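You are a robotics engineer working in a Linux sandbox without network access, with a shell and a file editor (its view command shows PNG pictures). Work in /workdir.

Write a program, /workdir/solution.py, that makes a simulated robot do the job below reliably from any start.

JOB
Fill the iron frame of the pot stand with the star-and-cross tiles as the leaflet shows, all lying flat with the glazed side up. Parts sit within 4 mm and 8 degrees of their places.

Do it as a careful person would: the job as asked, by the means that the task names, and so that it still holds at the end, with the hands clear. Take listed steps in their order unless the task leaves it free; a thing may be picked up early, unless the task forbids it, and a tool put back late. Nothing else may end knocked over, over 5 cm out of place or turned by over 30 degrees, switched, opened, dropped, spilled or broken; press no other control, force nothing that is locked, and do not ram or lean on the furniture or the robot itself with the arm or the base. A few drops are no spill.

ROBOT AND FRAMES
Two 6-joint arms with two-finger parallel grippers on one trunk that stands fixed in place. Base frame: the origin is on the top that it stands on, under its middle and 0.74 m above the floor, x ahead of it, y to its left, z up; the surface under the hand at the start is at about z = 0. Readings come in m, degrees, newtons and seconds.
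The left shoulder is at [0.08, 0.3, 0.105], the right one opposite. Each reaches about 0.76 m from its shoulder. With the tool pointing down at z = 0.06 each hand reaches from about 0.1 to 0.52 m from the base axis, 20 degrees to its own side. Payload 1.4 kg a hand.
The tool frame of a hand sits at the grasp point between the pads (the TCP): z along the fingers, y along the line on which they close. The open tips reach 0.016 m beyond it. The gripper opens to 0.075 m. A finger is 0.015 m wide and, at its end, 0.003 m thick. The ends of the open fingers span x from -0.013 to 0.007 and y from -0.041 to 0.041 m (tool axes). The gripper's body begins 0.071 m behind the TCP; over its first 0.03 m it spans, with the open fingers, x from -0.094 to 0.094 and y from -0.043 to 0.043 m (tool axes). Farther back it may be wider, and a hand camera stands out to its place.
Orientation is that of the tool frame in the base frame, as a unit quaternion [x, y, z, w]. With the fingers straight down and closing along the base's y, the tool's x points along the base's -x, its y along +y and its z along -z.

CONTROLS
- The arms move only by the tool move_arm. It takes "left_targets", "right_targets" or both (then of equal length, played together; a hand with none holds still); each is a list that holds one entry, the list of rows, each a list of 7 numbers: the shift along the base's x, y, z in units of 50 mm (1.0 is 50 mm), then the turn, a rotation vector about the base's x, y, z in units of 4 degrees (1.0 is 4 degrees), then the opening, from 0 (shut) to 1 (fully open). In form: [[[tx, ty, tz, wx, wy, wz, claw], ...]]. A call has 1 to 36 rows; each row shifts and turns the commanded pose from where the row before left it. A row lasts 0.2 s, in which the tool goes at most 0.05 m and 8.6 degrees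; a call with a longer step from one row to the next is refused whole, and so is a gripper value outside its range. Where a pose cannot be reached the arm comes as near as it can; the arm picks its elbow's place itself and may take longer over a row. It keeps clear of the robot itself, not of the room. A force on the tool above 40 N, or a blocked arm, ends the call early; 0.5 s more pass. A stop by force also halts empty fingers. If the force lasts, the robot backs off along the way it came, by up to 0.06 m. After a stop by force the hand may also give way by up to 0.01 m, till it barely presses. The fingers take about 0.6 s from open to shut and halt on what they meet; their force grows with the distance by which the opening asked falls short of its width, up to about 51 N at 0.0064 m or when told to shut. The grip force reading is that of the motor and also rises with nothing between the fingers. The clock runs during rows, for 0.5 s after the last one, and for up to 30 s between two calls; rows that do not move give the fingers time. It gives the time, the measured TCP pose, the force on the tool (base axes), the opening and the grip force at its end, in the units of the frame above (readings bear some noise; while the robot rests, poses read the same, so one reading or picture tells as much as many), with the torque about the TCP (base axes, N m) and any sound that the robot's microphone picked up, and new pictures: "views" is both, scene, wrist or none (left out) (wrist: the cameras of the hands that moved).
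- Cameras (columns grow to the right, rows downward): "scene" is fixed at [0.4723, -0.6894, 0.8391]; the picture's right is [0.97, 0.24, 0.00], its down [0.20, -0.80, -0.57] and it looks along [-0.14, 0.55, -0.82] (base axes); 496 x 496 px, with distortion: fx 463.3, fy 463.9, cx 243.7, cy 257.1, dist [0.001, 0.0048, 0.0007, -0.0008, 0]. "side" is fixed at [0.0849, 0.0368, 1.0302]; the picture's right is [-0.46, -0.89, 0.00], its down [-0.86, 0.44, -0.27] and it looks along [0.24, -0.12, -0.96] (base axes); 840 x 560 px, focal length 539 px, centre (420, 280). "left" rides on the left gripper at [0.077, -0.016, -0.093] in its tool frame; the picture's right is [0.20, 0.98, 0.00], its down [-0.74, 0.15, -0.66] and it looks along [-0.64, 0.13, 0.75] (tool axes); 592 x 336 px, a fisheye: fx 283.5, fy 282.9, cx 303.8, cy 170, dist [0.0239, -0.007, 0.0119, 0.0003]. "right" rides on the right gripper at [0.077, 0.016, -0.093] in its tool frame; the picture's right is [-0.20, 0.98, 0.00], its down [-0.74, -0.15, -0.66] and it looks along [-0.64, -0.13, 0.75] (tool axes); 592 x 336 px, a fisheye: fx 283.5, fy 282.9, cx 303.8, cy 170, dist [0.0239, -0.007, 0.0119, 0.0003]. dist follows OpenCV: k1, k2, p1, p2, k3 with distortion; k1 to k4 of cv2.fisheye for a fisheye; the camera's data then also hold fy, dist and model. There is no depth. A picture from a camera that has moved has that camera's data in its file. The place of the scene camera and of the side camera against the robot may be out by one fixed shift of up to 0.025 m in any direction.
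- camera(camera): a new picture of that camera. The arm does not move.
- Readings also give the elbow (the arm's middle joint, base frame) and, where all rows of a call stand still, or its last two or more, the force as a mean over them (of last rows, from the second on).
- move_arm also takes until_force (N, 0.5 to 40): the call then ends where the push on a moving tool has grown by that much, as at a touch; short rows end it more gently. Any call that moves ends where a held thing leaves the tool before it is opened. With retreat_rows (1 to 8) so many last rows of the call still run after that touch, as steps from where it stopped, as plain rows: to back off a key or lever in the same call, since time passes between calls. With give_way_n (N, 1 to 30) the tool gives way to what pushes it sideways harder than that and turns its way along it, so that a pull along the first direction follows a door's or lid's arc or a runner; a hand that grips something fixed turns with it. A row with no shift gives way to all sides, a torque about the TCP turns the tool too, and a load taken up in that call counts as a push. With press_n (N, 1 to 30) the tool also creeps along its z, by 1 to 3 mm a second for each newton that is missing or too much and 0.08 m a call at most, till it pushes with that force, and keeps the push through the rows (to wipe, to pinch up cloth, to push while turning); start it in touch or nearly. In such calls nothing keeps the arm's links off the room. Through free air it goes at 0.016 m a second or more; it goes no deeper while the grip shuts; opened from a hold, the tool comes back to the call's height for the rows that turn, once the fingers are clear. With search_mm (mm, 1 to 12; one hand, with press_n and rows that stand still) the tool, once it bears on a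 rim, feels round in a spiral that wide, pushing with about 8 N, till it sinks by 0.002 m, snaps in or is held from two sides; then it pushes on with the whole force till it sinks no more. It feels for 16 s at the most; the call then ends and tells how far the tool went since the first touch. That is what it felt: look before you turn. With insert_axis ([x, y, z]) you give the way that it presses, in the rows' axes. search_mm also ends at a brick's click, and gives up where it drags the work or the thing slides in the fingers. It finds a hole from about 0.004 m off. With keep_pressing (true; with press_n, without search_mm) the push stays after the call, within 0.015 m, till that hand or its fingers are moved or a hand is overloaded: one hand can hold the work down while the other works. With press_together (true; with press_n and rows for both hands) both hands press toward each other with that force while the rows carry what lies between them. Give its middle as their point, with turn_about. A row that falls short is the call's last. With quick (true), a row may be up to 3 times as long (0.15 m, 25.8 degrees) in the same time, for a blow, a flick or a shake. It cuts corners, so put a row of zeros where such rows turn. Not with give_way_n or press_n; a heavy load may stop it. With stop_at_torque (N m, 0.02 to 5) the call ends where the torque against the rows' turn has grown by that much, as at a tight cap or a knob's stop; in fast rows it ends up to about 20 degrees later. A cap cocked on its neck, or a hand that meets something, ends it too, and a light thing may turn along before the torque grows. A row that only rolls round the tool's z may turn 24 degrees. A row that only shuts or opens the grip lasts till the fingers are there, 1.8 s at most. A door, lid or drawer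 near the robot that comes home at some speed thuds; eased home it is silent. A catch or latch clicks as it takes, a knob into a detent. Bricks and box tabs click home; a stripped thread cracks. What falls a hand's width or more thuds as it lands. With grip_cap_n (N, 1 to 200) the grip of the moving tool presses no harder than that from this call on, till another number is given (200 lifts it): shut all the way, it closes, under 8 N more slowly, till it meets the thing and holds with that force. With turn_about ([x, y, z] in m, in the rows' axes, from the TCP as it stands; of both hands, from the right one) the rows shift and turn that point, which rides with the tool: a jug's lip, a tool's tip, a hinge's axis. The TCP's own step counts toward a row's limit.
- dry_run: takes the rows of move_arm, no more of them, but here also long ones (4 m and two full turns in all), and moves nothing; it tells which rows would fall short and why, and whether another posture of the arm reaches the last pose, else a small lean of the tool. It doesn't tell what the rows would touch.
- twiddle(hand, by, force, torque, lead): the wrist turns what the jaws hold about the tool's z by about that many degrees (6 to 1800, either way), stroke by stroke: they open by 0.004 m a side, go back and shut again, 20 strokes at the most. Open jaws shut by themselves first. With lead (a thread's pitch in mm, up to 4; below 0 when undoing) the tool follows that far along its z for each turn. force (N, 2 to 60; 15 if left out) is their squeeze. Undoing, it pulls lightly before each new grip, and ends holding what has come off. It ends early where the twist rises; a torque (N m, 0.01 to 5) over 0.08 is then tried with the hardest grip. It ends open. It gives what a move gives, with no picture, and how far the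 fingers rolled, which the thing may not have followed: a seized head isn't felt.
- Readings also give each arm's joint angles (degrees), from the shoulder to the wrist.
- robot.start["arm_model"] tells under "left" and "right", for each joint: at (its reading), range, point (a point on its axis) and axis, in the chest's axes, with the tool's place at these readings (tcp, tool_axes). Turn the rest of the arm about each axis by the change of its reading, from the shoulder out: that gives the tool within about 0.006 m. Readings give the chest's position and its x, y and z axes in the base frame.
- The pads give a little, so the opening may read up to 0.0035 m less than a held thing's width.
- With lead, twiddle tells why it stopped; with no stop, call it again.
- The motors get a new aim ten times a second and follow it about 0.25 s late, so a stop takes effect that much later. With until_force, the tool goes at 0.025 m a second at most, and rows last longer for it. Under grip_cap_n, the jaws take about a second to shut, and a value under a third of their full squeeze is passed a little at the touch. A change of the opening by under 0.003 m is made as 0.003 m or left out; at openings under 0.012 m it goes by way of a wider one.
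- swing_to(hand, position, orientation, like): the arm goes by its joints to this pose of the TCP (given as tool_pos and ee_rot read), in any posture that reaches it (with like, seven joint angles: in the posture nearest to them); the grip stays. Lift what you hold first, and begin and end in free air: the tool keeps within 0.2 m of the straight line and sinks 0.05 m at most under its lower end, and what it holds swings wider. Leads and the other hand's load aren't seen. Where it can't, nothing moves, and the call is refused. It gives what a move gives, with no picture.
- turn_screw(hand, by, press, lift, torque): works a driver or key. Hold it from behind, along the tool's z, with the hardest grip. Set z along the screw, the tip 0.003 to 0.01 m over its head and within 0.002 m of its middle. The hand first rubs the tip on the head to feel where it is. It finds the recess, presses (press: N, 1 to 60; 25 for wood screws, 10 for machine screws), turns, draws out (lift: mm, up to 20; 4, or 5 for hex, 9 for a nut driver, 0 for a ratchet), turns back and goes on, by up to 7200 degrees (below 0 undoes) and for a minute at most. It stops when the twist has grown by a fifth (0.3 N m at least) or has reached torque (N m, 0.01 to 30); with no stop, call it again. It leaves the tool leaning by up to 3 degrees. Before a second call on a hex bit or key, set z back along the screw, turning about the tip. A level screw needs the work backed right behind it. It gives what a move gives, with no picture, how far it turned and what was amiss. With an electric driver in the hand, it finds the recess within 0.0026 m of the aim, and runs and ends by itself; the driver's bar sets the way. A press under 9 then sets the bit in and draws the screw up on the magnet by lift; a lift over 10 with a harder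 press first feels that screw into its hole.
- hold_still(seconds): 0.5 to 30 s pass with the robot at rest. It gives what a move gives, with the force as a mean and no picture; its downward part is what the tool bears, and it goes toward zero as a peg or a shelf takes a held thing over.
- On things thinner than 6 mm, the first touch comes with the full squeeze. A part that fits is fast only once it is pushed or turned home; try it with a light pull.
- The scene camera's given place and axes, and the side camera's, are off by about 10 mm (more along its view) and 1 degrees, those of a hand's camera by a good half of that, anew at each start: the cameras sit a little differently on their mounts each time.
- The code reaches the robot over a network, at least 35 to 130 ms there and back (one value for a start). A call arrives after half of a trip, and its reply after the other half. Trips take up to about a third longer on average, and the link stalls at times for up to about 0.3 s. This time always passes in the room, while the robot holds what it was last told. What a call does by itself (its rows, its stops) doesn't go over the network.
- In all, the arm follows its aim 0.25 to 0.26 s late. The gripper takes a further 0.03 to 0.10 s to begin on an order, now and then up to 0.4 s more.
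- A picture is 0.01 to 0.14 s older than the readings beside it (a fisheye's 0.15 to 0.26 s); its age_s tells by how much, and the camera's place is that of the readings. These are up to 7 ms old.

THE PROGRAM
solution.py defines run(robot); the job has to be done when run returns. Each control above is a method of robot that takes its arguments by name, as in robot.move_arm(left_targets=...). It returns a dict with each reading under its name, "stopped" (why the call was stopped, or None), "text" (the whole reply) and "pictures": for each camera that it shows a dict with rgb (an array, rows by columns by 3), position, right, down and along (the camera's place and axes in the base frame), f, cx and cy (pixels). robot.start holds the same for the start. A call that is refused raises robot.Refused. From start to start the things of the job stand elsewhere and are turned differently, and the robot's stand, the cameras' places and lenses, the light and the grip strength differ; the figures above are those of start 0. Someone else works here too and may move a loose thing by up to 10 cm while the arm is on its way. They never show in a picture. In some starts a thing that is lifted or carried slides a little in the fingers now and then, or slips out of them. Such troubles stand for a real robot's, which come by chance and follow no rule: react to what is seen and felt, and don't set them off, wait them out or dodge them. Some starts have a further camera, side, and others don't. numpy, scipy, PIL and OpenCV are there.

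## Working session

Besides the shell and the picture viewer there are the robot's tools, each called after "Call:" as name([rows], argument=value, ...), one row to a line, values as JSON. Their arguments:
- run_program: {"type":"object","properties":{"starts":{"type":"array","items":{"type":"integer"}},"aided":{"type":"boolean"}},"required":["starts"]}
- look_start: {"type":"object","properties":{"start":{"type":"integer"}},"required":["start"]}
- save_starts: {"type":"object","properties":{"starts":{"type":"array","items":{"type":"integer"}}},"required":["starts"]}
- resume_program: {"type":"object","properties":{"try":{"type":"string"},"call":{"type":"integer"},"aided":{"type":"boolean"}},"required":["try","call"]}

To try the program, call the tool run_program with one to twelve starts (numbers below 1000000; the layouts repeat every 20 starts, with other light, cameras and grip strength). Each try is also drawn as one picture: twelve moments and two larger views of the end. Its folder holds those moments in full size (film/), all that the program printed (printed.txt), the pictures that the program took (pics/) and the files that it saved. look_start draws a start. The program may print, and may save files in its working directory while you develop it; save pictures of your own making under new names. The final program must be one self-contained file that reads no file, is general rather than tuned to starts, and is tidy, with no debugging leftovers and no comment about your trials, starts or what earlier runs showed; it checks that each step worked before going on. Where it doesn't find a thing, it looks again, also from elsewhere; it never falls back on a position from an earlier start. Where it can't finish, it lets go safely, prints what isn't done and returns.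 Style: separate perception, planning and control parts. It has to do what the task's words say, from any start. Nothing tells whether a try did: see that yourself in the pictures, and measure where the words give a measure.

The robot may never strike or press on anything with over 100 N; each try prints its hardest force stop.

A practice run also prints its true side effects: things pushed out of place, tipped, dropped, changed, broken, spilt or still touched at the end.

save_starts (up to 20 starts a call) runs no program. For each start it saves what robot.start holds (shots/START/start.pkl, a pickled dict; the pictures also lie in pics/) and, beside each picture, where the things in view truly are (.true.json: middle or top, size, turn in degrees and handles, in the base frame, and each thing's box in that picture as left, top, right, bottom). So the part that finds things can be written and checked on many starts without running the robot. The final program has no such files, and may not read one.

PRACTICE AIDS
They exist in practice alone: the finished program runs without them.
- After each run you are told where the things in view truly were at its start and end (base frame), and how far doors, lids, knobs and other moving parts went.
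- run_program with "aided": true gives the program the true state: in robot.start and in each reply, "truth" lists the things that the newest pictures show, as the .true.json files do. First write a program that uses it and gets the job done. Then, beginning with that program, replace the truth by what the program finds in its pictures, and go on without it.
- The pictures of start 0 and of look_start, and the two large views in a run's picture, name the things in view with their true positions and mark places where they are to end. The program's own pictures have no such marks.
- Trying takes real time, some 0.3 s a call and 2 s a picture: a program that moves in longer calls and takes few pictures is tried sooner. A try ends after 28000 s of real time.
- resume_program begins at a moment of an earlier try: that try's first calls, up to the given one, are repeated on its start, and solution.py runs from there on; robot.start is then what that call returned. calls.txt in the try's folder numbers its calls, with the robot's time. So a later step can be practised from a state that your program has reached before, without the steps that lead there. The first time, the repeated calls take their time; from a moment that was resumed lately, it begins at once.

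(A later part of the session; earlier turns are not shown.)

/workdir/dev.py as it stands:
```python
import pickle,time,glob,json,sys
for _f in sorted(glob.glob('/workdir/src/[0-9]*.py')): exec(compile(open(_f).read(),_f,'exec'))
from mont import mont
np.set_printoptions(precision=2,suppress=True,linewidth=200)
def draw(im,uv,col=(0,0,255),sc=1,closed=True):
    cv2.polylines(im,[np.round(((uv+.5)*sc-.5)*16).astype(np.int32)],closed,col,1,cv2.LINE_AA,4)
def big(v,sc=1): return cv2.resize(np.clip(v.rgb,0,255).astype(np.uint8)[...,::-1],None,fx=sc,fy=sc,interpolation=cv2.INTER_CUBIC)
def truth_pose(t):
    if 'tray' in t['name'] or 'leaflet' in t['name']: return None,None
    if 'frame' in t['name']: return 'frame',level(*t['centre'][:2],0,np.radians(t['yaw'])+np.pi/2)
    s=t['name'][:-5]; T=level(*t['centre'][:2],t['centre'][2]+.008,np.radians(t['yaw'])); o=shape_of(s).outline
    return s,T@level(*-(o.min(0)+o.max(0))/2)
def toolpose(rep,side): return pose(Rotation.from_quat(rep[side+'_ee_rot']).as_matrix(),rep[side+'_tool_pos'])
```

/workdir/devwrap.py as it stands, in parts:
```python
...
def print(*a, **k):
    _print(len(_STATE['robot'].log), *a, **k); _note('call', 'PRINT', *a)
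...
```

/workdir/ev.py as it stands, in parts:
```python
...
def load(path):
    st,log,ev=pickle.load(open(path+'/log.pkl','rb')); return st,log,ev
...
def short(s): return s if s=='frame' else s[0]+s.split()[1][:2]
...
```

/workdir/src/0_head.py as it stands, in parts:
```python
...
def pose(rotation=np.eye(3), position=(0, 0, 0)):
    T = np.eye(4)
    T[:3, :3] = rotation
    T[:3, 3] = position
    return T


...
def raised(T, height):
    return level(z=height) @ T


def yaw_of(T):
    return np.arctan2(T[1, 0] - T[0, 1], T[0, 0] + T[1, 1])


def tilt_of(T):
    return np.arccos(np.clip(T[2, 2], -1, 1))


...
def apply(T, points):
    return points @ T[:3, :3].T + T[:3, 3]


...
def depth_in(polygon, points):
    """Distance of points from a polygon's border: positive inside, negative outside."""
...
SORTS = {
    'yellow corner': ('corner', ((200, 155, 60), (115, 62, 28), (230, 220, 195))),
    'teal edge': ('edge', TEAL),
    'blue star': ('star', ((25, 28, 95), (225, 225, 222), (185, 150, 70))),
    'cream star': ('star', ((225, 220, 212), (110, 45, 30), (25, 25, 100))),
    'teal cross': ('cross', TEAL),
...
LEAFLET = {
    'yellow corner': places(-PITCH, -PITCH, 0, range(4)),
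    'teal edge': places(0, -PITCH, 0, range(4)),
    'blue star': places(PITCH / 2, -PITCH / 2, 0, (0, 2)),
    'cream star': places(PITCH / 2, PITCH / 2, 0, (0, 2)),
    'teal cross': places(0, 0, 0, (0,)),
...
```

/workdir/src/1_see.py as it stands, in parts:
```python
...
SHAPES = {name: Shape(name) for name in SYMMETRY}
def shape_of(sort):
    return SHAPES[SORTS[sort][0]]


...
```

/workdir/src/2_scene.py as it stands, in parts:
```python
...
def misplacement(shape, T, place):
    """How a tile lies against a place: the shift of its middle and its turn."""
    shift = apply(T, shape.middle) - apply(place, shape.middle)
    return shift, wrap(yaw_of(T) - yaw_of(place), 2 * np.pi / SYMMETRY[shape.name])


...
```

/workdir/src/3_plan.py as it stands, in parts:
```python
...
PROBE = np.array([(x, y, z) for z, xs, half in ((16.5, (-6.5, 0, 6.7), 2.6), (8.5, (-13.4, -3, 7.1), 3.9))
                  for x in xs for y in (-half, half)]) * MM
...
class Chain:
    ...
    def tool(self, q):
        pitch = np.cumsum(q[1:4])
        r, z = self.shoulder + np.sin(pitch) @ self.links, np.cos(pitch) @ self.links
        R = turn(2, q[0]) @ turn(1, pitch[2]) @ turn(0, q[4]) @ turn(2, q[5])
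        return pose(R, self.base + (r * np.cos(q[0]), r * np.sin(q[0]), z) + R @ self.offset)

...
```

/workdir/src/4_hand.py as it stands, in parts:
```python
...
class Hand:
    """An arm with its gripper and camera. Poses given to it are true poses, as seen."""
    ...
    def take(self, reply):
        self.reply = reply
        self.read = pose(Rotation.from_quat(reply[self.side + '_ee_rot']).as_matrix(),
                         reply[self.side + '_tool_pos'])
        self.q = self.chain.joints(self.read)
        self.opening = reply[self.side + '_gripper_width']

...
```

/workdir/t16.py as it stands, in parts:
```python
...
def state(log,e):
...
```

View /workdir/v/a.png

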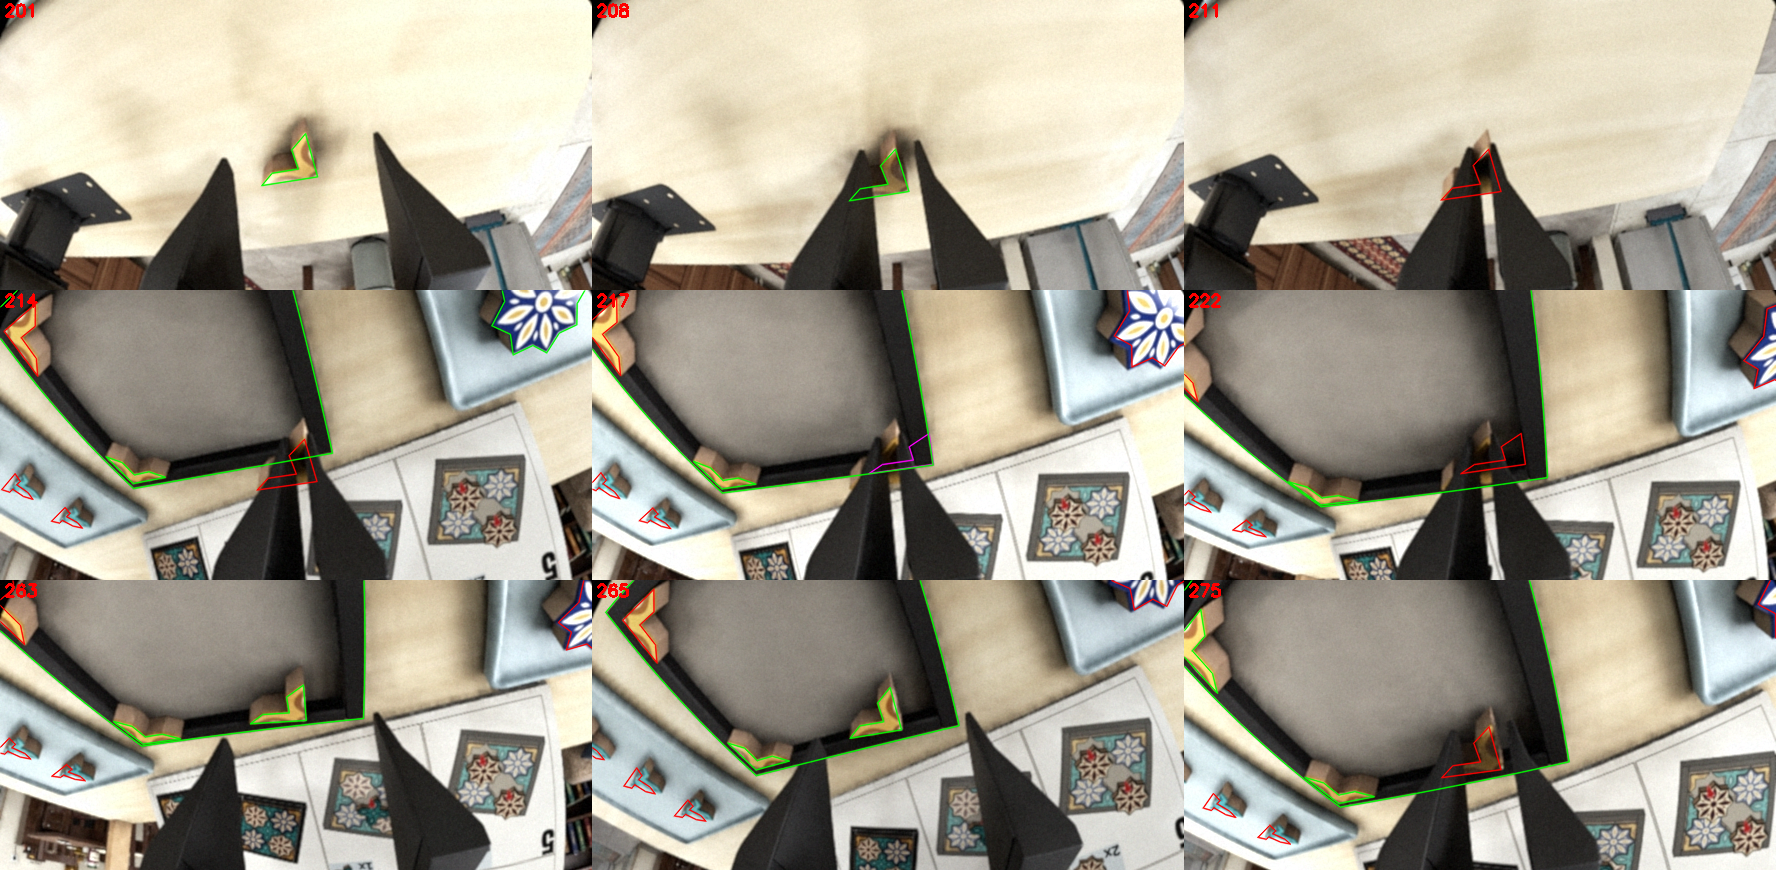

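```bash
cd /workdir && python ev.py 010_start9 0 975 | grep "==" | cut -c1-110 | awk '{printf "%s | ", $0} NR%3==0 {print ""}' | sed 's/== //g; s/yellow corner/yco/g; s/teal edge/ted/g; s/blue star/bst/g; s/cream star/cst/g'; cat t16.py
```

```text
0 0s survey left | 12 36s survey right | 12 36s park  | 
19 64s pick  right yco lean0 cost0.0 | 37 92s lay  | 56 118s let_go  | 
61 123s pick  right yco lean0 cost0.0 | 78 146s lay  | 99 172s let_go  | 
104 179s pick  right yco lean8 cost0.3 | 120 200s lay  | 148 235s let_go  | 
153 241s pick  right yco lean24 cost0.8 | 169 261s lay  | 182 280s let_go  | 
187 286s look_over yco | 189 290s correct yco | 189 290s look_over yco | 
191 295s tamp yco | 194 301s look_over yco | 197 304s correct yco | 
197 304s look_over yco | 199 308s tamp yco | 203 314s look_over yco | 
206 317s correct yco | 206 317s look_over yco | 208 319s pick  right yco lean16 cost1.5 | 
221 334s lay  | 235 351s let_go  | 240 356s pick  right ted lean0 cost0.0 | 
254 376s lay  | 271 398s let_go  | 276 404s pick  right ted lean0 cost0.0 | 
293 428s lay  | 308 449s let_go  | 313 455s pick  right ted lean8 cost0.3 | 
326 474s lay  | 343 495s let_go  | 348 501s pick  right ted lean0 cost0.3 | 
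363 521s lay  | 384 552s let_go  | 391 560s shove  right ted [1. 0.] | 
404 581s shove  right ted [1. 0.] | 419 599s shove  right yco [-1.  1.] | 434 619s shove  right ted [-1.  0.] | 
446 638s shove  right ted [-1.  0.] | 460 654s pick  right bst lean0 cost0.1 | 475 674s lay  | 
499 701s let_go  | 504 707s pick  right bst lean16 cost0.7 | 525 734s lay  | 
566 784s let_go  | 571 790s shove  right ted [0. 1.] | 585 811s correct yco | 
585 811s look_over yco | 587 814s shove  right ted [1. 0.] | 601 837s shove  right ted [1. 0.] | 
616 855s shove  right ted [1. 0.] | 630 872s shove  right ted [0. 1.] | 645 896s correct yco | 
645 896s look_over yco | 647 900s pick  right cst lean0 cost0.0 | 665 923s lay  | 
693 958s let_go  | 700 970s shove  right yco [-1. -1.] | 712 991s shove  right ted [ 0. -1.] | 
724 1009s park  | 727 1022s plan_relay cst   right cst lean16 cost3.7 | 730 1026s pick  left cst lean0 cost3.1 | 
748 1053s set_down  | 752 1061s let_go  | 757 1067s park  | 
758 1074s pick  right cst lean0 cost0.0 | 774 1098s lay  | 855 1195s PRINT Setback: the cst tile does not go into its place. | 
855 1195s regroup  | 856 1197s lay  | 931 1282s PRINT Setback: the cst tile does not go into its place. | 
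931 1282s regroup  | 932 1284s plan_relay cst  | 936 1290s set_down  | 
940 1298s let_go  | 945 1304s correct bst | 945 1304s look_over bst | 
949 1318s shove  | 949 1318s shove  | 949 1318s shove  | 
951 1324s plan_relay bst   right bst lean0 cost4.8 | 957 1334s pick  right bst lean0 cost4.8 | 971 1353s PRINT Setback: the fingers do not get down beside the bst tile. | 
971 1353s regroup  | 972 1354s shove  | 972 1354s shove  | 
972 1354s shove  | 975 1359s plan_relay bst   right bst lean24 cost13.3 | from t9 import *
def truth_at(log,i):
    acc={}
    for kw,r in log[:i]:
        if r.get('truth'):
            for t in r['truth']: acc[(t['name'],t.get('id'))]=t
            last=r['truth']
    return last
def local_truth(tr):
    P=[(truth_pose(t),t) for t in tr]; F=[T for (k,T),t in P if k=='frame']
    if not F: return None
    F=F[0]; F=F@level(yaw=-round(yaw_of(F)/(np.pi/2))*np.pi/2)
    return [(k,inv(F)@T,t) for (k,T),t in P if k in LEAFLET]
def state(log,e):
    o=e[3]; lt=local_truth(truth_at(log,e[0])); out=[]
    if lt is None: return ''
    for s,T,pl,fl,sn in o['tiles']:
        if pl is None: continue
        L=inv(o['frame'])@T; sh=shape_of(s); m=misplacement(sh,L,pl)
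        c=[(misplacement(sh,A,pl),t) for k,A,t in lt if k==s]; c=min(c,key=lambda c:norm(c[0][0])) if c else None
        tt='(%.1f %.1f %.0f%s)'%(*c[0][0][:2]*1e3,c[0][1]*57.3,' z%.1f t%.0f'%(c[0][0][2]*1e3,c[1]['tilt']) if abs(c[0][0][2])>.0006 else '') if c and norm(c[0][0])<.02 else '(?)'
        out.append('%s[%d,%d] %.1f %.1f %.1f%s%s'%(short(s),*np.sign(pl[:2,3].round(3)),*m[0][:2]*1e3,m[1]*57.3,'' if fl else ' NF',tt))
    return ' | '.join(out)
if __name__=='__main__':
    st,log,ev=load('runs/'+sys.argv[1])
    for i in sys.argv[2:]:
        e=[e for e in ev if e[2]=='obs' and e[0]<=int(i)][-1]; print(e[0],state(log,e))
```

```bash
cd /workdir && cat > t26.py <<'E'
from t16 import *
def one(log,e,name):
    return [x for x in state(log,e).split(' | ') if x.startswith(name)]
for run in sys.argv[1:]:
    st,log,ev=load('runs/'+run)
    for k,e in enumerate(ev):
        if e[2]=='call' and e[3]=='shove' and e[4].strip():
            w=e[4].replace('[',' ').replace(']',' ').split(); name='%s[%d,%d]'%(short(w[1]+' '+w[2]),float(w[3]),float(w[4]))
            obs=[]
            for f in ev[k+1:]:
                if f[2]=='call' and f[3]!='park': break
                if f[2]=='obs': obs.append(f)
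            ss=[f for f in ev[k+1:] if f[2]=='settle'][:3]
            if len(obs)>=3: print(e[0],name,one(log,obs[1],name)[0][len(name):],'->',one(log,obs[-1],name)[0][len(name):],'miss',(ss[-1][4][:3]*1e3).round(1))
E
python t26.py 010_start9 010_start10; python t16.py 010_start9 187 189 197 206 391 460 571 647 700 758 855 945
```

```text
391 ted[1,0]  0.2 -1.3 0.4(-0.1 -0.9 1) ->  0.8 -0.3 0.1(0.9 0.0 0) miss [ 1.  -0.2  1.2]
404 ted[1,0]  0.8 -0.1 0.1(0.9 0.0 0) ->  0.8 1.4 -0.0(0.9 1.0 0) miss [ 1.  -0.   0.3]
419 yco[-1,1]  0.6 -0.6 -1.9(-0.5 -1.3 -1) ->  -1.2 1.0 -0.2(-1.6 0.6 0) miss [-0.6  0.5  0. ]
434 ted[-1,0]  -0.5 0.6 0.1(-0.9 -0.0 0) ->  -1.1 0.9 -0.0(-0.9 -0.0 0) miss [-0.5 -0.3 -0.1]
446 ted[-1,0]  -0.9 0.9 0.0(-0.9 -0.0 0) ->  -1.0 0.4 0.0(-0.9 -0.0 0) miss [-0.2  0.2 -0.3]
571 ted[0,1]  1.3 0.8 -0.1(1.0 0.9 0) ->  0.5 0.5 -0.7(-0.0 -0.1 0) miss [ 0.1  0.1 -0.4]
587 ted[1,0]  0.9 1.3 -0.2(0.9 1.0 0) ->  0.3 1.2 -0.2(-0.1 1.0 0) miss [ 0.4 -0.2 -0.9]
601 ted[1,0]  0.3 1.1 -0.1(-0.1 1.0 0) ->  0.8 0.9 -0.1(0.9 1.0 0) miss [ 0.3  0.  -1.1]
616 ted[1,0]  0.7 0.9 -0.2(0.9 1.0 0) ->  0.9 0.4 -0.1(0.9 0.0 0) miss [ 0.6 -0.1 -0.1]
630 ted[0,1]  0.6 0.4 -0.6(-0.0 -0.1 0) ->  0.4 0.5 -0.6(-0.0 -0.1 0) miss [ 0.1 -0.6 -0.6]
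700 yco[-1,-1]  -0.8 1.5 -0.4(-0.6 0.4 0) ->  -0.8 -0.8 0.1(-0.6 -1.6 0) miss [-0.  -0.6 -0.2]
712 ted[0,-1]  -1.1 -0.8 0.3(-0.9 -0.9 1) ->  0.6 -1.2 -0.2(1.0 -0.9 0) miss [-0.4  0.4 -0.1]
131 yco[-1,1]  -0.9 -2.7 -0.1(-0.8 -1.8 0) ->  -1.2 1.0 0.0(-1.0 2.3 0) miss [-0.5  0.6 -0.6]
332 yco[1,-1]  -0.1 2.2 -0.9(-0.2 1.9 -1) ->  0.7 -0.5 0.3(0.4 -0.2 0) miss [ 0.9  0.3 -0.1]
347 ted[0,-1]  0.1 1.7 0.7(-0.8 2.2 0) ->  -0.8 -0.9 -0.1(-1.4 -0.8 0) miss [ 0.8 -0.2  0.5]
409 bst[1,-1]  -3.0 -1.5 -1.1(-3.2 -1.3 -1) ->  -2.4 -1.7 -1.1(-3.2 -1.3 -1) miss [ 0.6 -0.3 -0.5]
426 bst[1,-1]  -2.6 -1.8 -1.1(-3.2 -1.3 -1) ->  -2.3 -1.7 -1.1(-3.2 -1.3 -1) miss [ 0.3 -0.4 -0.2]
445 bst[1,-1]  -2.4 -1.7 -1.1(-3.2 -1.3 -1) ->  -0.9 -1.7 -1.6(-1.2 -1.7 -2) miss [-0.  -1.2 -0.3]
509 ted[1,0]  -0.7 2.3 -1.5(-0.4 2.7 -2) ->  1.0 1.0 0.0(1.2 0.5 0) miss [ 0.5 -0.6  1.2]
523 yco[1,1]  -0.3 -1.8 1.7(-0.3 -1.4 1) ->  0.8 0.6 0.4(1.4 1.2 0) miss [ 0.9  0.3 -0.2]
538 ted[1,0]  0.8 1.0 0.2(1.2 0.5 0) ->  0.9 0.3 0.2(1.2 0.5 0) miss [ 0.5  0.3 -0.4]
554 ted[0,-1]  -2.4 -0.6 -0.2(-2.4 -0.6 0) ->  0.2 -1.1 -0.0(-0.3 -0.0 0) miss [ 0.3 -0.1  0.3]
568 ted[0,1]  0.2 0.9 -0.0(0.5 1.0 0) ->  -0.8 0.8 -0.3(-0.4 1.2 -1) miss [ 1.  -0.1 -1. ]
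714 cst[1,1]  -0.5 -1.6 -0.3(-0.1 -0.6 -1) ->  1.3 0.5 -0.5(1.3 1.1 -1) miss [ 0.9  0.1 -0.5]
727 bst[-1,1]  -0.0 -0.3 -1.1(0.3 0.3 -1) ->  -0.6 1.1 -0.3(-0.5 1.5 -1) miss [-0.8 -0.3  0.5]
187 yco[1,-1] 0.8 -0.4 -1.2(0.6 -0.6 0) | yco[1,1] -0.0 -0.4 -0.6(-0.4 -0.4 0) | yco[-1,-1] -1.0 1.7 -0.6(-0.6 0.4 0) | yco[-1,1] -3.1 2.3 0.2(-7.7 -0.6 -8 z6.0 t26)
189 yco[1,-1] 0.8 -0.4 -1.2(0.6 -0.6 0) | yco[1,1] -0.2 -0.3 -0.7(-0.4 -0.4 0) | yco[-1,-1] -0.7 1.9 -0.7(-0.6 0.4 0) | yco[-1,1] -2.7 -0.2 -8.0 NF(-7.7 -0.6 -8 z6.0 t26)
197 yco[1,-1] 0.8 -0.4 -1.2(0.6 -0.6 0) | yco[1,1] -0.0 -0.1 -0.5(-0.4 -0.4 0) | yco[-1,-1] -1.2 2.2 -0.5(-0.6 0.4 0) | yco[-1,1] -0.2 0.5 -2.9 NF(-3.4 -0.2 -2 z5.0 t22)
206 yco[1,-1] 0.8 -0.4 -1.2(0.6 -0.6 0) | yco[1,1] 0.0 -0.3 -1.0(-0.4 -0.4 0) | yco[-1,-1] -0.9 2.0 -0.4(-0.6 0.4 0) | yco[-1,1] 1.0 0.2 -2.4 NF(-3.5 -0.3 -1 z5.0 t22)
391 yco[1,-1] 0.3 -0.4 -0.8(0.6 -0.6 0) | yco[1,1] 0.2 -0.2 -0.6(-0.4 -0.4 0) | yco[-1,-1] -0.8 1.2 -0.2(-0.6 0.4 0) | yco[-1,1] 0.3 -0.3 -1.8(-0.5 -1.3 -1) | ted[0,-1] 0.2 -0.7 0.4(0.1 -0.9 1) | ted[0,1] 1.2 0.7 0.2(1.0 0.9 0) | ted[-1,0] -0.6 0.6 -0.0(-0.9 -0.0 0) | ted[1,0] 0.2 -1.2 0.3(-0.1 -0.9 1)
460 yco[1,-1] 0.7 -0.5 -0.7(0.6 -0.6 0) | yco[1,1] 0.9 -0.0 -0.4(-0.4 -0.4 0) | yco[-1,-1] -0.9 1.5 -0.4(-0.6 0.4 0) | yco[-1,1] -1.0 0.9 -0.1(-1.6 0.6 0) | ted[0,-1] 0.2 -0.7 0.1(0.1 -0.9 1) | ted[0,1] 1.5 0.8 -0.1(1.0 0.9 0) | ted[-1,0] -1.0 0.4 0.0(-0.9 -0.0 0) | ted[1,0] 1.3 1.3 -0.1(0.9 1.0 0)
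571 yco[1,-1] 0.8 -0.7 0.2(0.6 -0.6 0) | yco[1,1] 0.3 -0.2 -0.7(-0.4 -0.4 0) | yco[-1,-1] -1.0 1.4 -0.2(-0.6 0.4 0) | yco[-1,1] -1.1 0.9 -0.4(-1.6 0.6 0) | ted[0,-1] -1.1 -0.7 0.3(-0.9 -0.9 1) | ted[0,1] 1.4 0.9 0.1(1.0 0.9 0) | ted[-1,0] -1.1 0.7 -0.1(-0.9 -0.0 0) | ted[1,0] 1.1 1.3 0.0(0.9 1.0 0) | bst[1,-1] -1.2 0.3 1.6(-1.2 -0.6 2) | bst[-1,1] 1.2 1.3 0.8(-0.0 1.5 1)
647 yco[1,-1] 0.6 -1.1 -0.7(0.6 -0.6 0) | yco[1,1] 0.2 -0.2 -1.1(-0.4 -0.4 0) | yco[-1,-1] -0.9 1.4 -0.4(-0.6 0.4 0) | yco[-1,1] -1.0 0.9 -0.3(-1.6 0.6 0) | ted[0,-1] -1.1 -1.2 0.5(-0.9 -0.9 1) | ted[0,1] 0.6 0.6 -0.6(-0.0 -0.1 0) | ted[-1,0] -1.0 0.8 0.0(-0.9 -0.0 0) | ted[1,0] 1.1 0.1 0.0(0.9 0.0 0) | bst[1,-1] -1.4 -0.2 1.6(-1.2 -0.6 2) | bst[-1,1] 1.2 1.4 0.9(-0.0 1.5 1)
700 yco[1,-1] 0.6 -1.1 -0.7(0.6 -0.6 0) | yco[1,1] 0.4 -0.1 -0.7(-0.4 -0.4 0) | yco[-1,-1] -0.9 1.4 -0.4(-0.6 0.4 0) | yco[-1,1] -1.0 1.0 -0.0(-1.6 0.6 0) | ted[0,-1] -1.1 -1.2 0.5(-0.9 -0.9 1) | ted[0,1] 0.5 0.7 -0.6(-0.0 -0.1 0) | ted[-1,0] -0.9 0.6 -0.2(-0.9 -0.0 0) | ted[1,0] 0.8 -0.5 0.2(0.9 -0.9 1) | bst[1,-1] -1.4 -0.2 1.6(-1.2 -0.6 2) | bst[-1,1] 1.2 1.3 0.8(-0.0 1.5 1) | cst[1,1] -0.7 0.9 -0.2(-1.0 1.0 0)
757 yco[1,-1] 0.5 -0.7 -0.6(0.6 -0.6 0) | yco[1,1] 0.4 -0.1 -0.7(-0.4 -0.4 0) | yco[-1,-1] -1.1 -0.9 0.3(-0.6 -1.6 0) | yco[-1,1] -0.9 1.0 0.2(-1.6 0.6 0) | ted[0,-1] 0.6 -1.2 -0.2(1.0 -0.9 0) | ted[0,1] 0.4 0.8 -1.0(-0.0 -0.1 0) | ted[-1,0] -1.3 0.4 0.1(-0.9 -0.0 0) | ted[1,0] 0.8 -0.7 0.3(0.9 -0.9 1) | bst[1,-1] -1.3 -0.3 1.1(-1.2 -0.6 2) | bst[-1,1] 1.3 1.3 0.8(-0.0 1.5 1) | cst[1,1] -0.3 1.0 -0.3(-1.0 1.0 0)
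855 yco[1,-1] 0.5 -0.7 -0.6(0.6 -0.6 0) | yco[1,1] 0.4 -0.1 -0.7(-0.4 -0.4 0) | yco[-1,-1] -1.1 -0.9 0.3(-0.6 -1.6 0) | yco[-1,1] -0.9 1.0 0.2(-1.6 0.6 0) | ted[0,-1] 0.6 -1.2 -0.2(1.0 -0.9 0) | ted[0,1] 0.4 0.8 -1.0(-0.0 -0.1 0) | ted[-1,0] -1.3 0.4 0.1(-0.9 -0.0 0) | ted[1,0] 0.8 -0.7 0.3(0.9 -0.9 1) | bst[1,-1] -2.0 -17.3 1.3(-1.2 -0.6 2) | bst[-1,1] 1.3 1.3 0.8(-0.0 1.5 1) | cst[1,1] -0.3 1.0 -0.3(-1.0 1.0 0)
945 yco[1,-1] 0.5 -0.7 -0.6(0.6 -0.6 0) | yco[1,1] 0.4 -0.1 -0.7(-0.4 -0.4 0) | yco[-1,-1] -1.1 -0.9 0.3(-0.6 -1.6 0) | yco[-1,1] -0.9 1.0 0.2(-1.6 0.6 0) | ted[0,-1] 0.6 -1.2 -0.2(1.0 -0.9 0) | ted[0,1] 0.4 0.8 -1.0(-0.0 0.9 0) | ted[-1,0] -1.3 0.4 0.1(-0.9 -0.0 0) | ted[1,0] 0.8 -0.7 0.3(0.9 -0.9 1) | bst[1,-1] -1.8 -17.3 1.3(-1.2 -0.6 2) | bst[-1,1] 1.3 1.3 0.8(-0.0 1.5 2) | cst[1,1] -0.3 1.0 -0.3(-1.0 1.0 0)
```

```bash
cd /workdir && python ev.py 010_start9 770 850 | cut -c1-230; python t16.py 010_start9 777 781 786 | grep -o "^[0-9]*\|bst\[1,-1\][^|]*"
```

```text
771   see r [265.5  33.9  30.9] err [-1.1 -1.3  1.8] cst0.96/1.0 tcr0.96/1.0 
774   pick r [265.3  33.8  54. ] err [-1.8 -1.3  1.8] tcr0.96/0.9 cst*0.96/0.9 load [18.8  0.1  9.1] w49.0
774 1098s == lay 
777   see_frame r [ 384.6 -318.9   60.8] err [-0.2 -0.5  1.8] frame0.70/0.3 cst*0.96/0.9 load [18.8  0.1  9.2] w49.0
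781   see_frame r [ 383.2 -300.3   49.4] err [-0.5 -0.4  1.3] frame0.68/0.4 cst*0.95/0.9 load [18.8  0.1  9.1] w49.0
786   see_frame r [ 383.7 -299.9   49.5] err [-0.6 -0.3  1.2] frame0.69/0.4 cst*0.95/0.9 load [18.9  0.1  9.1] w49.0
796   see_frame r [ 383.8 -299.8   46.3] err [-0.  -0.2  1.1] frame0.68/0.4 cst*0.95/0.9 load [18.9  0.1  9.1] w49.0
802   see_frame r [ 383.4 -301.9   49.4] err [ 0.  -0.1  1. ] frame0.66/0.4 cst*0.96/0.9 load [18.9  0.1  9.1] w49.0
807   see_frame r [ 384.4 -300.3   50.3] err [-0.  -0.2  1. ] frame0.66/0.4 cst*0.95/0.9 load [18.9  0.1  9.1] w49.0
817   see_frame r [ 385.1 -299.9   46. ] err [ 0.3 -0.1  1. ] frame0.70/0.4 cst*0.96/0.9 load [18.9  0.1  9.1] w49.0
823   see_frame r [ 383.6 -303.2   49.2] err [ 0.3 -0.1  1. ] frame0.70/0.4 bst0.96/1.0 cst*0.95/0.9 load [18.9  0.1  9. ] w49.0
828   see_frame r [ 383.3 -303.3   47.9] err [-0.1 -0.2  1.1] frame0.84/0.3 bst0.96/1.0 cst*0.95/0.9 load [18.9  0.1  9. ] w49.0
831   see_frame r [ 383.9 -300.5   49.1] err [-0.5 -0.2  1.1] frame0.85/0.3 bst0.95/1.0 cst*0.95/0.9 load [18.9  0.1  9. ] w49.0
836   see_frame r [ 383.9 -300.1   49.9] err [-0.7 -0.3  1.1] frame0.82/0.3 bst0.95/1.0 cst*0.96/0.9 load [18.9  0.1  9. ] w49.0
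840   see_frame r [ 384.2 -298.9   50.5] err [-0.8 -0.3  1.2] frame0.84/0.3 bst0.96/1.0 cst*0.95/0.9 load [18.9  0.1  9.1] w49.0
845   see_frame r [ 385.3 -299.9   50.5] err [-0.6 -0.2  1.2] frame0.78/0.4 bst0.95/1.0 cst*0.96/0.9 load [18.9  0.1  9.1] w49.0
777
bst[1,-1] -1.3 -0.3 1.1(-1.2 -0.6 2) 
781
bst[1,-1] -1.3 -0.3 1.1(-1.2 -0.6 2) 
786
bst[1,-1] -1.3 -0.3 1.1(-1.2 -0.6 2) 
```

```bash
cd /workdir && python ev.py 010_start9 pic 777,786,817,823 2 1 && python - <<'E'
import cv2
im=cv2.imread('/workdir/v/a.png'); cv2.imwrite('/workdir/v/a.png',cv2.resize(im,None,fx=1.5,fy=1.5,interpolation=cv2.INTER_CUBIC))
E
```

```text
(no output)
```

View /workdir/v/a.png

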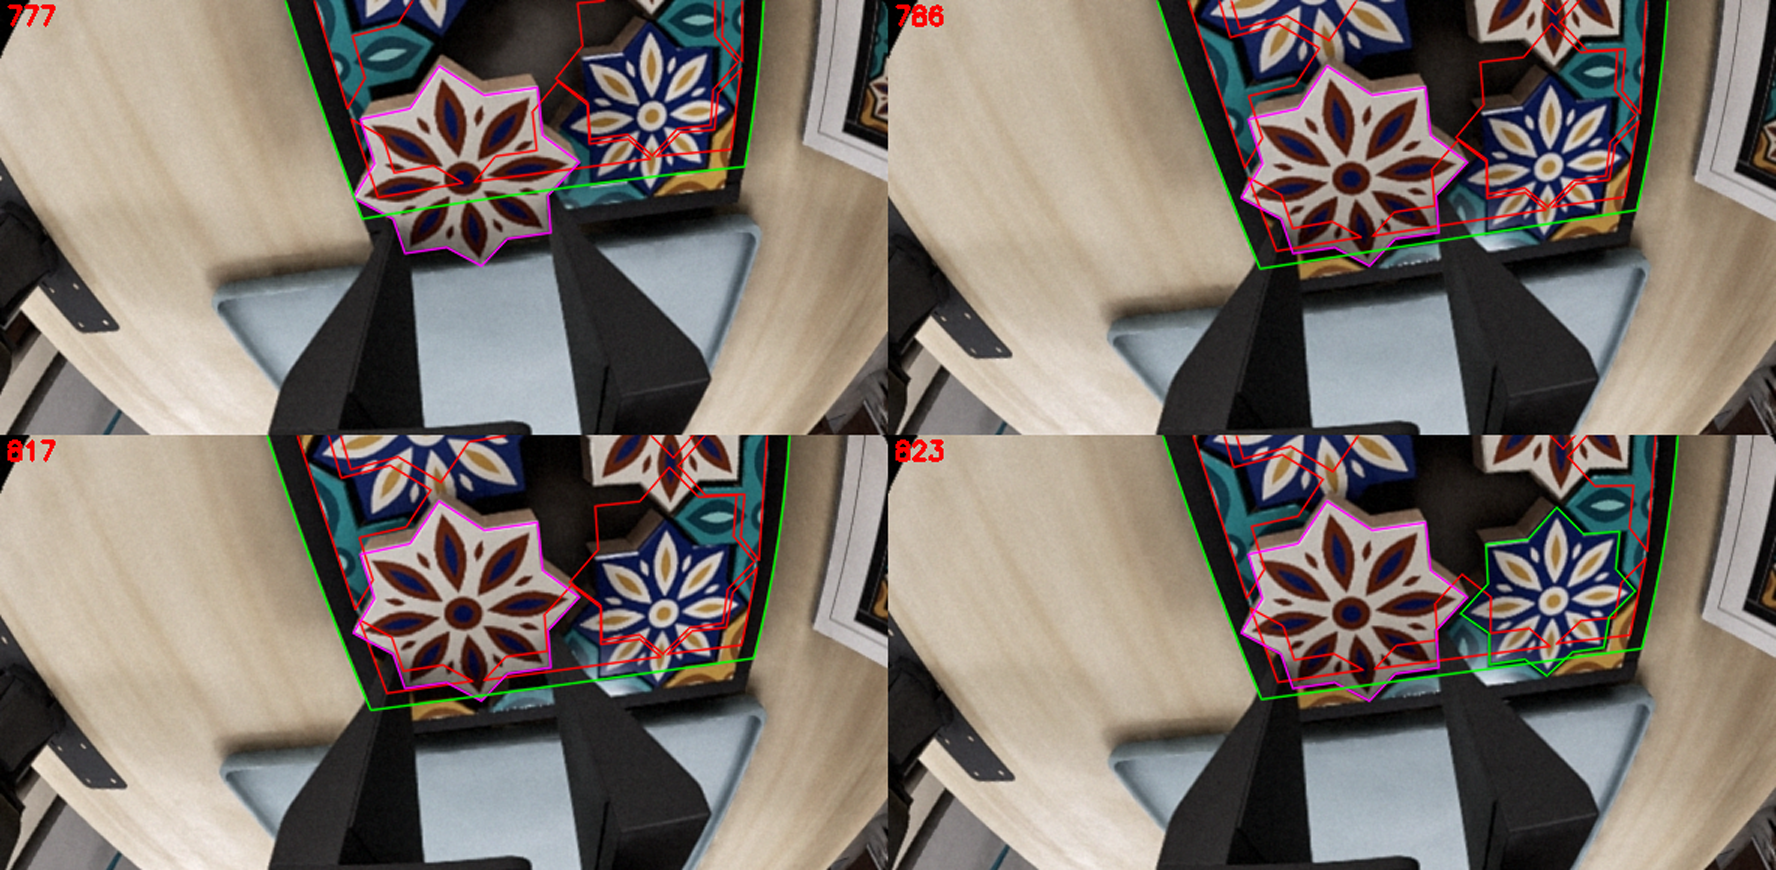

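```bash
cd /workdir && python ev.py 010_start10 385 465 1 | cut -c1-200; python t16.py 010_start10 409 462; python - <<'E'
from ev import *
st,log,ev=load('runs/010_start10')
for i in range(412,426):
    kw,r=log[i]; print(i+1,np.round(np.array(r['right_tool_pos'])*1e3,1),r['right_ft_force'],round(r['right_gripper_width']*1e3,1),len(kw['right_targets'][0]), np.round(np.array(kw['right_targets'][0])[:,:3].sum(0)*50,1))
E
```

```text
389    settle False [ 0.2  1.2  1.9  0.9 -0.3  0.1]
390   see_frame r [ 461.3 -194.9   47.5] err [-1.1 -0.6  0.8] frame0.95/0.4 ted0.95/0.4 ted0.94/0.4 yco0.93/1.0 ted0.96/1.0 bst*0.97/1.0 load [21.4  0.1 14.5] w48.8
392    settle True [ 0.   0.1 -0.4 -0.  -0.3  0.4]
393   see_frame r [ 460.2 -191.6   49.6] err [-1.2 -0.6  0.7] frame0.95/0.5 ted0.94/0.3 ted0.96/0.5 yco0.93/1.0 ted0.95/1.0 bst*0.97/1.0 load [21.4  0.1 14.5] w48.8
394    settle True [ 0.1  0.   0.4 -0.2 -0.3  0.2]
397    settle False [-1.9 -0.2  1.3 -0.1 -0.1  0.3]
398    settle True [-0.1 -0.1 -0.3 -0.2 -0.4 -0. ]
399   see_frame r [ 460.7 -191.8   43.7] err [-0.6 -0.6  0.7] frame0.95/0.5 ted0.94/0.4 ted0.96/0.5 yco0.94/1.0 ted0.96/1.0 bst*0.97/1.0 load [21.4  0.1 14.5] w48.8
402    settle False [-0.   1.2  2.3  0.6 -0.2  0.3]
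402 582s == let_go 
407   see_frame r [ 460.1 -193.2   64. ] err [-0.9 -0.6  0.6] frame0.93/0.5 bst0.97/1.0 yco0.93/1.0 ted0.95/0.8 ted0.97/0.6 yco0.92/1.0 ted0.95/1.0 
407 588s == correct yellow corner
407 588s == look_over yellow corner
409   see_frame r [ 487.2 -179.3   64.1] err [1.1 0.  0. ] frame0.82/0.8 yco0.95/1.0 bst0.97/0.9 ted0.97/1.0 ted0.97/1.0 yco0.93/1.0 yco0.94/1.0 ted0.97/1.0 
409 595s == shove 
409 595s == shove  right blue star [ 1. -1.]
411   see_frame r [ 419.1 -148.7   59.8] err [ 0.5 -0.2  0.1] frame0.94/0.6 bst0.97/1.0 ted0.96/1.0 ted0.95/0.3 ted0.97/0.8 ted0.97/1.0 yco0.95/1.0 yco0.82/1.0 
413   see_frame r [ 419.1 -146.8   46.3] err [ 1.3 -0.4 -0. ] frame0.95/0.6 bst0.97/1.0 ted0.95/1.0 ted0.96/0.8 ted0.97/1.0 yco0.94/1.0 yco0.80/1.0 
416    settle True [ 0.3  0.1  0.9  0.1 -0.2 -0.2]
417    settle True [ 1.   0.8  0.   0.2 -0.  -0.2]
420    settle True [ 0.6 -0.3 -0.5  0.2 -0.1  0. ]
424   see_frame r [ 417.3 -148.2   62. ] err [ 1.1 -0.3 -0.1] frame0.95/0.6 bst0.97/0.8 ted0.95/1.0 ted0.92/0.9 ted0.97/0.8 ted0.97/0.4 yco0.95/1.0 yco0.92/1.0 yco0.83/1.0 
424 615s == correct yellow corner
424 615s == look_over yellow corner
426   see_frame r [ 489.8 -179.3   63.4] err [ 1.3 -0.1 -0.1] frame0.81/0.8 yco0.95/1.0 bst0.97/0.9 ted0.96/1.0 ted0.97/1.0 yco0.95/1.0 yco0.95/1.0 ted0.96/1.0 
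426 618s == shove 
426 618s == shove  right blue star [ 1. -1.]
428   see_frame r [ 418.5 -151.1   59.5] err [ 0.4 -0.2  0.1] frame0.94/0.6 bst0.97/1.0 ted0.96/1.0 ted0.97/0.8 ted0.97/1.0 yco0.95/1.0 yco0.82/1.0 
430   see_frame r [ 420.9 -149.    45.5] err [ 1.4 -0.3 -0.1] frame0.95/0.6 bst0.97/1.0 ted0.96/1.0 ted0.97/0.8 ted0.97/1.0 yco0.94/1.0 yco0.84/1.0 
434    settle False [ 0.8  0.7  1.4  0.1 -0.1 -0. ]
436    settle True [ 0.3  0.5  0.1  0.1 -0.1 -0.4]
439    settle True [ 0.3 -0.4 -0.2  0.3 -0.   0.2]
443   see_frame r [ 419.7 -148.    61.9] err [ 0.5 -0.4 -0. ] frame0.95/0.6 bst0.97/0.8 ted0.95/1.0 ted0.94/0.9 ted0.96/0.7 ted0.97/0.4 yco0.94/1.0 yco0.94/1.0 yco0.82/1.0 
443 640s == correct blue star
443 640s == look_over blue star
445   see_frame r [ 462.7 -190.2   61.5] err [ 0.2 -0.7  0.3] frame0.95/0.5 bst0.97/1.0 yco0.91/1.0 ted0.95/0.8 ted0.96/0.4 yco0.97/1.0 ted0.94/1.0 
445 646s == shove  right blue star [ 1. -1.]
447   see_frame r [ 420.  -146.8   61.1] err [ 1.1 -0.4 -0.2] frame0.95/0.6 bst0.97/1.0 ted0.97/0.4 ted0.95/0.9 ted0.97/1.0 ted0.97/0.7 yco0.95/1.0 yco0.83/1.0 
449   see_frame r [ 419.4 -148.2   45.4] err [ 1.5 -0.2 -0.1] frame0.95/0.6 bst0.97/1.0 ted0.96/1.0 ted0.97/0.8 ted0.97/1.0 yco0.95/1.0 yco0.85/1.0 
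450    settle True [ 0.4 -0.7  0.4 -0.4 -0.3  0. ]
451    settle True [ 0.6  0.1 -0.6 -0.2 -0.3  0. ]
454    settle False [-0.  -1.2 -0.3 -0.1  0.1  0.2]
458   see_frame r [ 418.8 -148.9   61.1] err [ 0.9 -0.3 -0.2] frame0.95/0.6 bst0.97/0.8 ted0.96/1.0 ted0.94/0.9 ted0.97/0.8 ted0.97/0.4 yco0.95/0.9 yco0.93/1.0 yco0.81/1.0 
458 667s == pick  right blue star lean16 cost1.3
460   see r [435.3  45.5  61.6] err [-1.6 -0.7  0.7] frame0.73/0.2 yco0.95/0.8 ted0.96/0.4 bst0.98/1.0 
464    settle True [0.8 0.8 0.9 0.5 0.1 0. ]
465   see r [432.2  49.6  42.4] err [-1.7 -0.6  0.7] bst0.97/1.0 
409 yco[-1,-1] 0.0 -0.8 -0.4(-0.3 -0.3 -1) | yco[-1,1] -1.0 1.1 0.5(-1.0 2.3 0) | yco[1,1] -0.6 -1.5 1.2(-0.3 -1.4 1) | yco[1,-1] -3.1 -0.5 0.0(-3.7 -0.3 0) | ted[0,-1] -2.4 -0.5 -0.0(-2.4 -0.6 0) | ted[0,1] 0.3 0.8 0.1(0.5 1.0 0) | ted[-1,0] -1.1 -1.1 -0.1(-1.2 -0.5 0) | ted[1,0] -0.8 2.1 -1.6(-0.4 2.7 -2) | bst[1,-1] -3.2 -1.4 -1.1(-3.2 -1.3 -1)
460 yco[-1,-1] -0.1 -0.9 -0.4(-0.3 -0.3 -1) | yco[-1,1] -0.8 0.7 0.2(-1.0 2.3 0) | yco[1,1] -0.5 -1.7 1.4(-0.3 -1.4 1) | yco[1,-1] -2.2 -0.5 -1.6(-2.9 -0.7 -2) | ted[0,-1] -2.2 -0.5 -0.1(-2.4 -0.6 0) | ted[0,1] 0.4 1.0 0.2(0.5 1.0 0) | ted[-1,0] -0.7 -0.9 0.5(-1.2 -0.5 0) | ted[1,0] -0.5 2.0 -1.4(-0.4 2.7 -2) | bst[1,-1] -0.9 -1.7 -1.6(-1.2 -1.7 -2)
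413 [ 419.1 -146.8   45. ] [1.4, 0.0, 0.5] 0.0 1 [ 0.  0. -0.]
414 [ 419.6 -145.3   42.1] [1.0, -0.4, 1.4] 0.0 2 [-0.3  1.5 -7. ]
415 [ 418.6 -146.1   39. ] [-2.0, -0.6, 1.1] 0.0 2 [-3.3 -4.9 -0.2]
416 [ 419.1 -146.7   39.8] [4.3, 1.6, 0.9] 0.0 2 [ 4.1  0.2 17.9]
417 [ 418.3 -147.3   29.7] [4.3, 2.0, 0.1] 0.0 5 [  1.2   1.  -19.1]
418 [ 427.1 -149.3   30.2] [-7.0, -1.8, -1.5] 0.0 8 [11.  -4.8 -4.8]
419 [ 427.6 -149.5   30.2] [-3.3, -0.5, 0.4] 0.0 2 [ 2.7 -0.6 -0.1]
420 [ 427.8 -149.5   30.2] [-3.8, 0.5, 1.5] 0.0 2 [ 1.7 -0.7 -0. ]
421 [ 418.5 -147.6   29.9] [4.7, 2.4, -0.2] 0.0 4 [-15.4   8.7  12. ]
422 [ 416.9 -147.9   60.7] [0.0, -1.3, -2.4] 0.0 5 [ 0.9 -0.2 38.5]
423 [ 417.3 -148.2   60.9] [-0.8, -0.6, 0.3] 74.8 2 [  0.3  -2.5 -16.4]
424 [ 417.3 -148.2   60.9] [-1.3, -1.6, -0.3] 74.8 1 [0. 0. 0.]
425 [ 489.9 -179.1   62.4] [-7.0, -2.5, -2.4] 74.8 9 [ 72.2 -34.8  -2.4]
426 [ 489.8 -179.3   62.1] [-8.2, -2.7, -1.4] 74.8 1 [0. 0. 0.]
```

```bash
cd /workdir && python ev.py 010_start10 pic 413,424 2 2 && python - <<'E'
from ev import *
st,log,ev=load('runs/010_start10')
e=[e for e in ev if e[2]=='obs' and e[0]==413][0]; o=e[3]
print(yaw_of(o['frame'])*57.3, o['tool'].round(3))
for s,T,pl,fl,sn in o['tiles']:
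    if s=='blue star' and pl is not None:
        for i in (417,420):
            r=log[i-1][1]; tool=pose(Rotation.from_quat(r['right_ee_rot']).as_matrix(),r['right_tool_pos'])
            P=apply(inv(T)@raised(tool,.0013),PROBE); print(i,(depth_in(SHAPES['star'].outline,P[:,:2])*1e3).round(1)); print((P*1e3).round(1)[[0,1,4,5,6,7,10,11]].tolist())
E
```

```text
13.32975262590857 [[-0.55 -0.84  0.01  0.42]
 [-0.84  0.55  0.   -0.15]
 [-0.   -0.01 -1.    0.05]
 [ 0.    0.    0.    1.  ]]
417 [ -8.4 -12.8  -6.5 -11.7 -10.1 -14.  -12.3 -17.8  -5.4 -13.   -9.4 -15.3]
[[-33.2, -25.6, -8.5], [-36.9, -29.3, -8.5], [-23.9, -34.9, -8.5], [-27.5, -38.6, -8.5], [-37.2, -19.8, -0.5], [-42.7, -25.4, -0.5], [-22.6, -34.3, -0.5], [-28.1, -39.8, -0.5]]
420 [ -4.3  -7.9   0.4  -3.2  -1.2  -4.9  -6.5 -13.8  -0.9  -6.3  -0.5  -6.1]
[[-29.2, -16.9, -8.0], [-32.8, -20.6, -8.0], [-19.6, -26.0, -8.0], [-23.2, -29.8, -8.0], [-33.2, -11.1, -0.1], [-38.6, -16.7, -0.0], [-18.4, -25.3, -0.0], [-23.8, -31.0, 0.0]]
```

```bash
cd /workdir && python ev.py 010_start9 165 190 1 | cut -c1-200; cat > t27.py <<'E'
from ev import *
# held tile in the frame's coordinates at each call between a and b
st,log,ev=load('runs/'+sys.argv[1]); a,b=int(sys.argv[2]),int(sys.argv[3])
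class R: start=st
for i in range(a,b+1):
    o=[e for e in ev if e[2]=='obs' and e[0]<=i][-1][3]; h=Hand(R,o['side']); h.error=o['error']; kw,r=log[i-1]; h.take(r)
    if o['load'] is None: continue
    T=inv(o['frame'])@h.tool@o['load']; sh=shape_of(o['held']); pl=min(LEAFLET[o['held']],key=lambda p:norm(p[:3,3]-T[:3,3])); m=misplacement(sh,T,pl)
    print(i,(m[0]*1e3).round(1),'yaw %.1f tilt %.1f'%(m[1]*57.3,tilt_of(T)*57.3),'w %.1f'%(h.opening*1e3),'F',r[o['side']+'_ft_force'],'elbow %.0f'%(h.q[2]*57.3))
E
python t27.py 010_start9 171 186; python ev.py 010_start9 pic 166,169,174,177,187,189 3 1
```

```text
165    settle False [-0.8  0.4  0.8  0.3 -0.7  0.1]
166   see r [ 482.3 -564.3   29.7] err [-1.3  0.6  1.8] yco0.83/0.8 ted0.95/1.0 
169   pick r [ 482.8 -563.9   52.5] err [-2.3  0.6  1.8] ted0.96/1.0 yco*0.93/0.5 load [18.8  5.   0.4] w8.2
169 261s == lay 
172   see_frame r [ 366.3 -203.4   54.1] err [-7.9  0.1  1.3] frame0.48/0.8 yco*0.91/0.5 load [18.8  5.   0.4] w8.2
174    settle True [ 1.   0.6  0.7  0.  -0.4 -0. ]
175   see_frame r [ 363.  -198.2   48.7] err [-7.9  0.1  1.4] frame0.45/0.7 yco*0.91/0.5 load [18.7  5.   0.4] w8.2
176    settle True [-0.3  0.   1.   0.  -1.1  0.1]
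176    settle True [-0.3  0.  -0.9  0.  -1.1  0.1]
177    settle True [ 0.9 -0.4  0.6 -0.3 -1.1 -0. ]
178   see_frame r [ 363.4 -196.8   43.6] err [-7.1 -0.1  1.4] frame0.47/0.7 yco*0.90/0.5 load [18.8  5.   0.4] w8.2
179    settle True [-0.4 -0.7  0.3  0.  -0.   0.2]
182    settle False [ 1.1 -0.3 -0.4 -0.2 -0.2 -0.2]
182 280s == let_go 
187   see_frame r [ 356.1 -190.9   60.2] err [-8.4  0.   1.2] frame0.48/0.8 
187 286s == look_over yellow corner
189   see_frame r [ 345.5 -205.5   68.4] err [-0.8 -0.8  1.4] frame0.73/0.8 yco0.94/1.0 yco0.94/1.0 yco0.93/1.0 
189 290s == correct yellow corner
189 290s == look_over yellow corner
171 [ 3.2 -4.4 28.5] yaw 0.2 tilt 0.6 w 8.2 F [3.9, 0.1, 0.3] elbow 107
172 [ 6.1 -9.  23.2] yaw -0.3 tilt 1.3 w 8.2 F [3.2, 0.1, 0.3] elbow 107
173 [ 2.7 -4.5 17. ] yaw -0.4 tilt 0.5 w 8.2 F [-3.6, -1.9, -2.5] elbow 107
174 [ 2.6 -4.  17.8] yaw 0.0 tilt 0.4 w 8.2 F [-0.5, -0.3, -1.9] elbow 107
175 [ 2.7 -4.5 17.8] yaw 0.0 tilt 1.0 w 8.2 F [-0.4, -0.3, -2.2] elbow 107
176 [ 4.1 -3.6 15.7] yaw -0.1 tilt 1.1 w 8.2 F [-3.9, -2.6, -1.4] elbow 107
177 [ 2.9 -3.2 11.9] yaw 0.0 tilt 1.2 w 8.2 F [-0.3, 0.2, 2.7] elbow 108
178 [ 4.5 -3.8 12.7] yaw 0.0 tilt 0.8 w 8.2 F [0.6, -0.3, 1.5] elbow 108
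179 [ 4.  -2.8  6.2] yaw -0.2 tilt 0.0 w 8.2 F [2.3, 0.7, 1.5] elbow 109
180 [-1.4  1.5  5. ] yaw -0.1 tilt 0.1 w 8.2 F [2.3, 0.4, -0.8] elbow 110
181 [-1.4  2.7  7.4] yaw -0.2 tilt 0.5 w 8.2 F [3.6, 0.5, 0.3] elbow 110
182 [-3.1  2.3  6.9] yaw 0.2 tilt 0.3 w 8.2 F [2.7, 0.9, -0.9] elbow 110
183 [-3.   1.8  6.7] yaw 0.5 tilt 0.2 w 8.2 F [1.5, 0.2, 0.5] elbow 110
184 [-2.9  1.9  6.7] yaw 0.5 tilt 0.2 w 17.3 F [1.6, 0.7, -0.1] elbow 110
185 [-2.   2.3 30.2] yaw 0.5 tilt 0.2 w 17.3 F [-0.3, 0.4, -3.0] elbow 106
186 [-2.5  2.2 30.4] yaw 0.5 tilt 0.2 w 74.6 F [1.0, -0.8, -2.4] elbow 106
```

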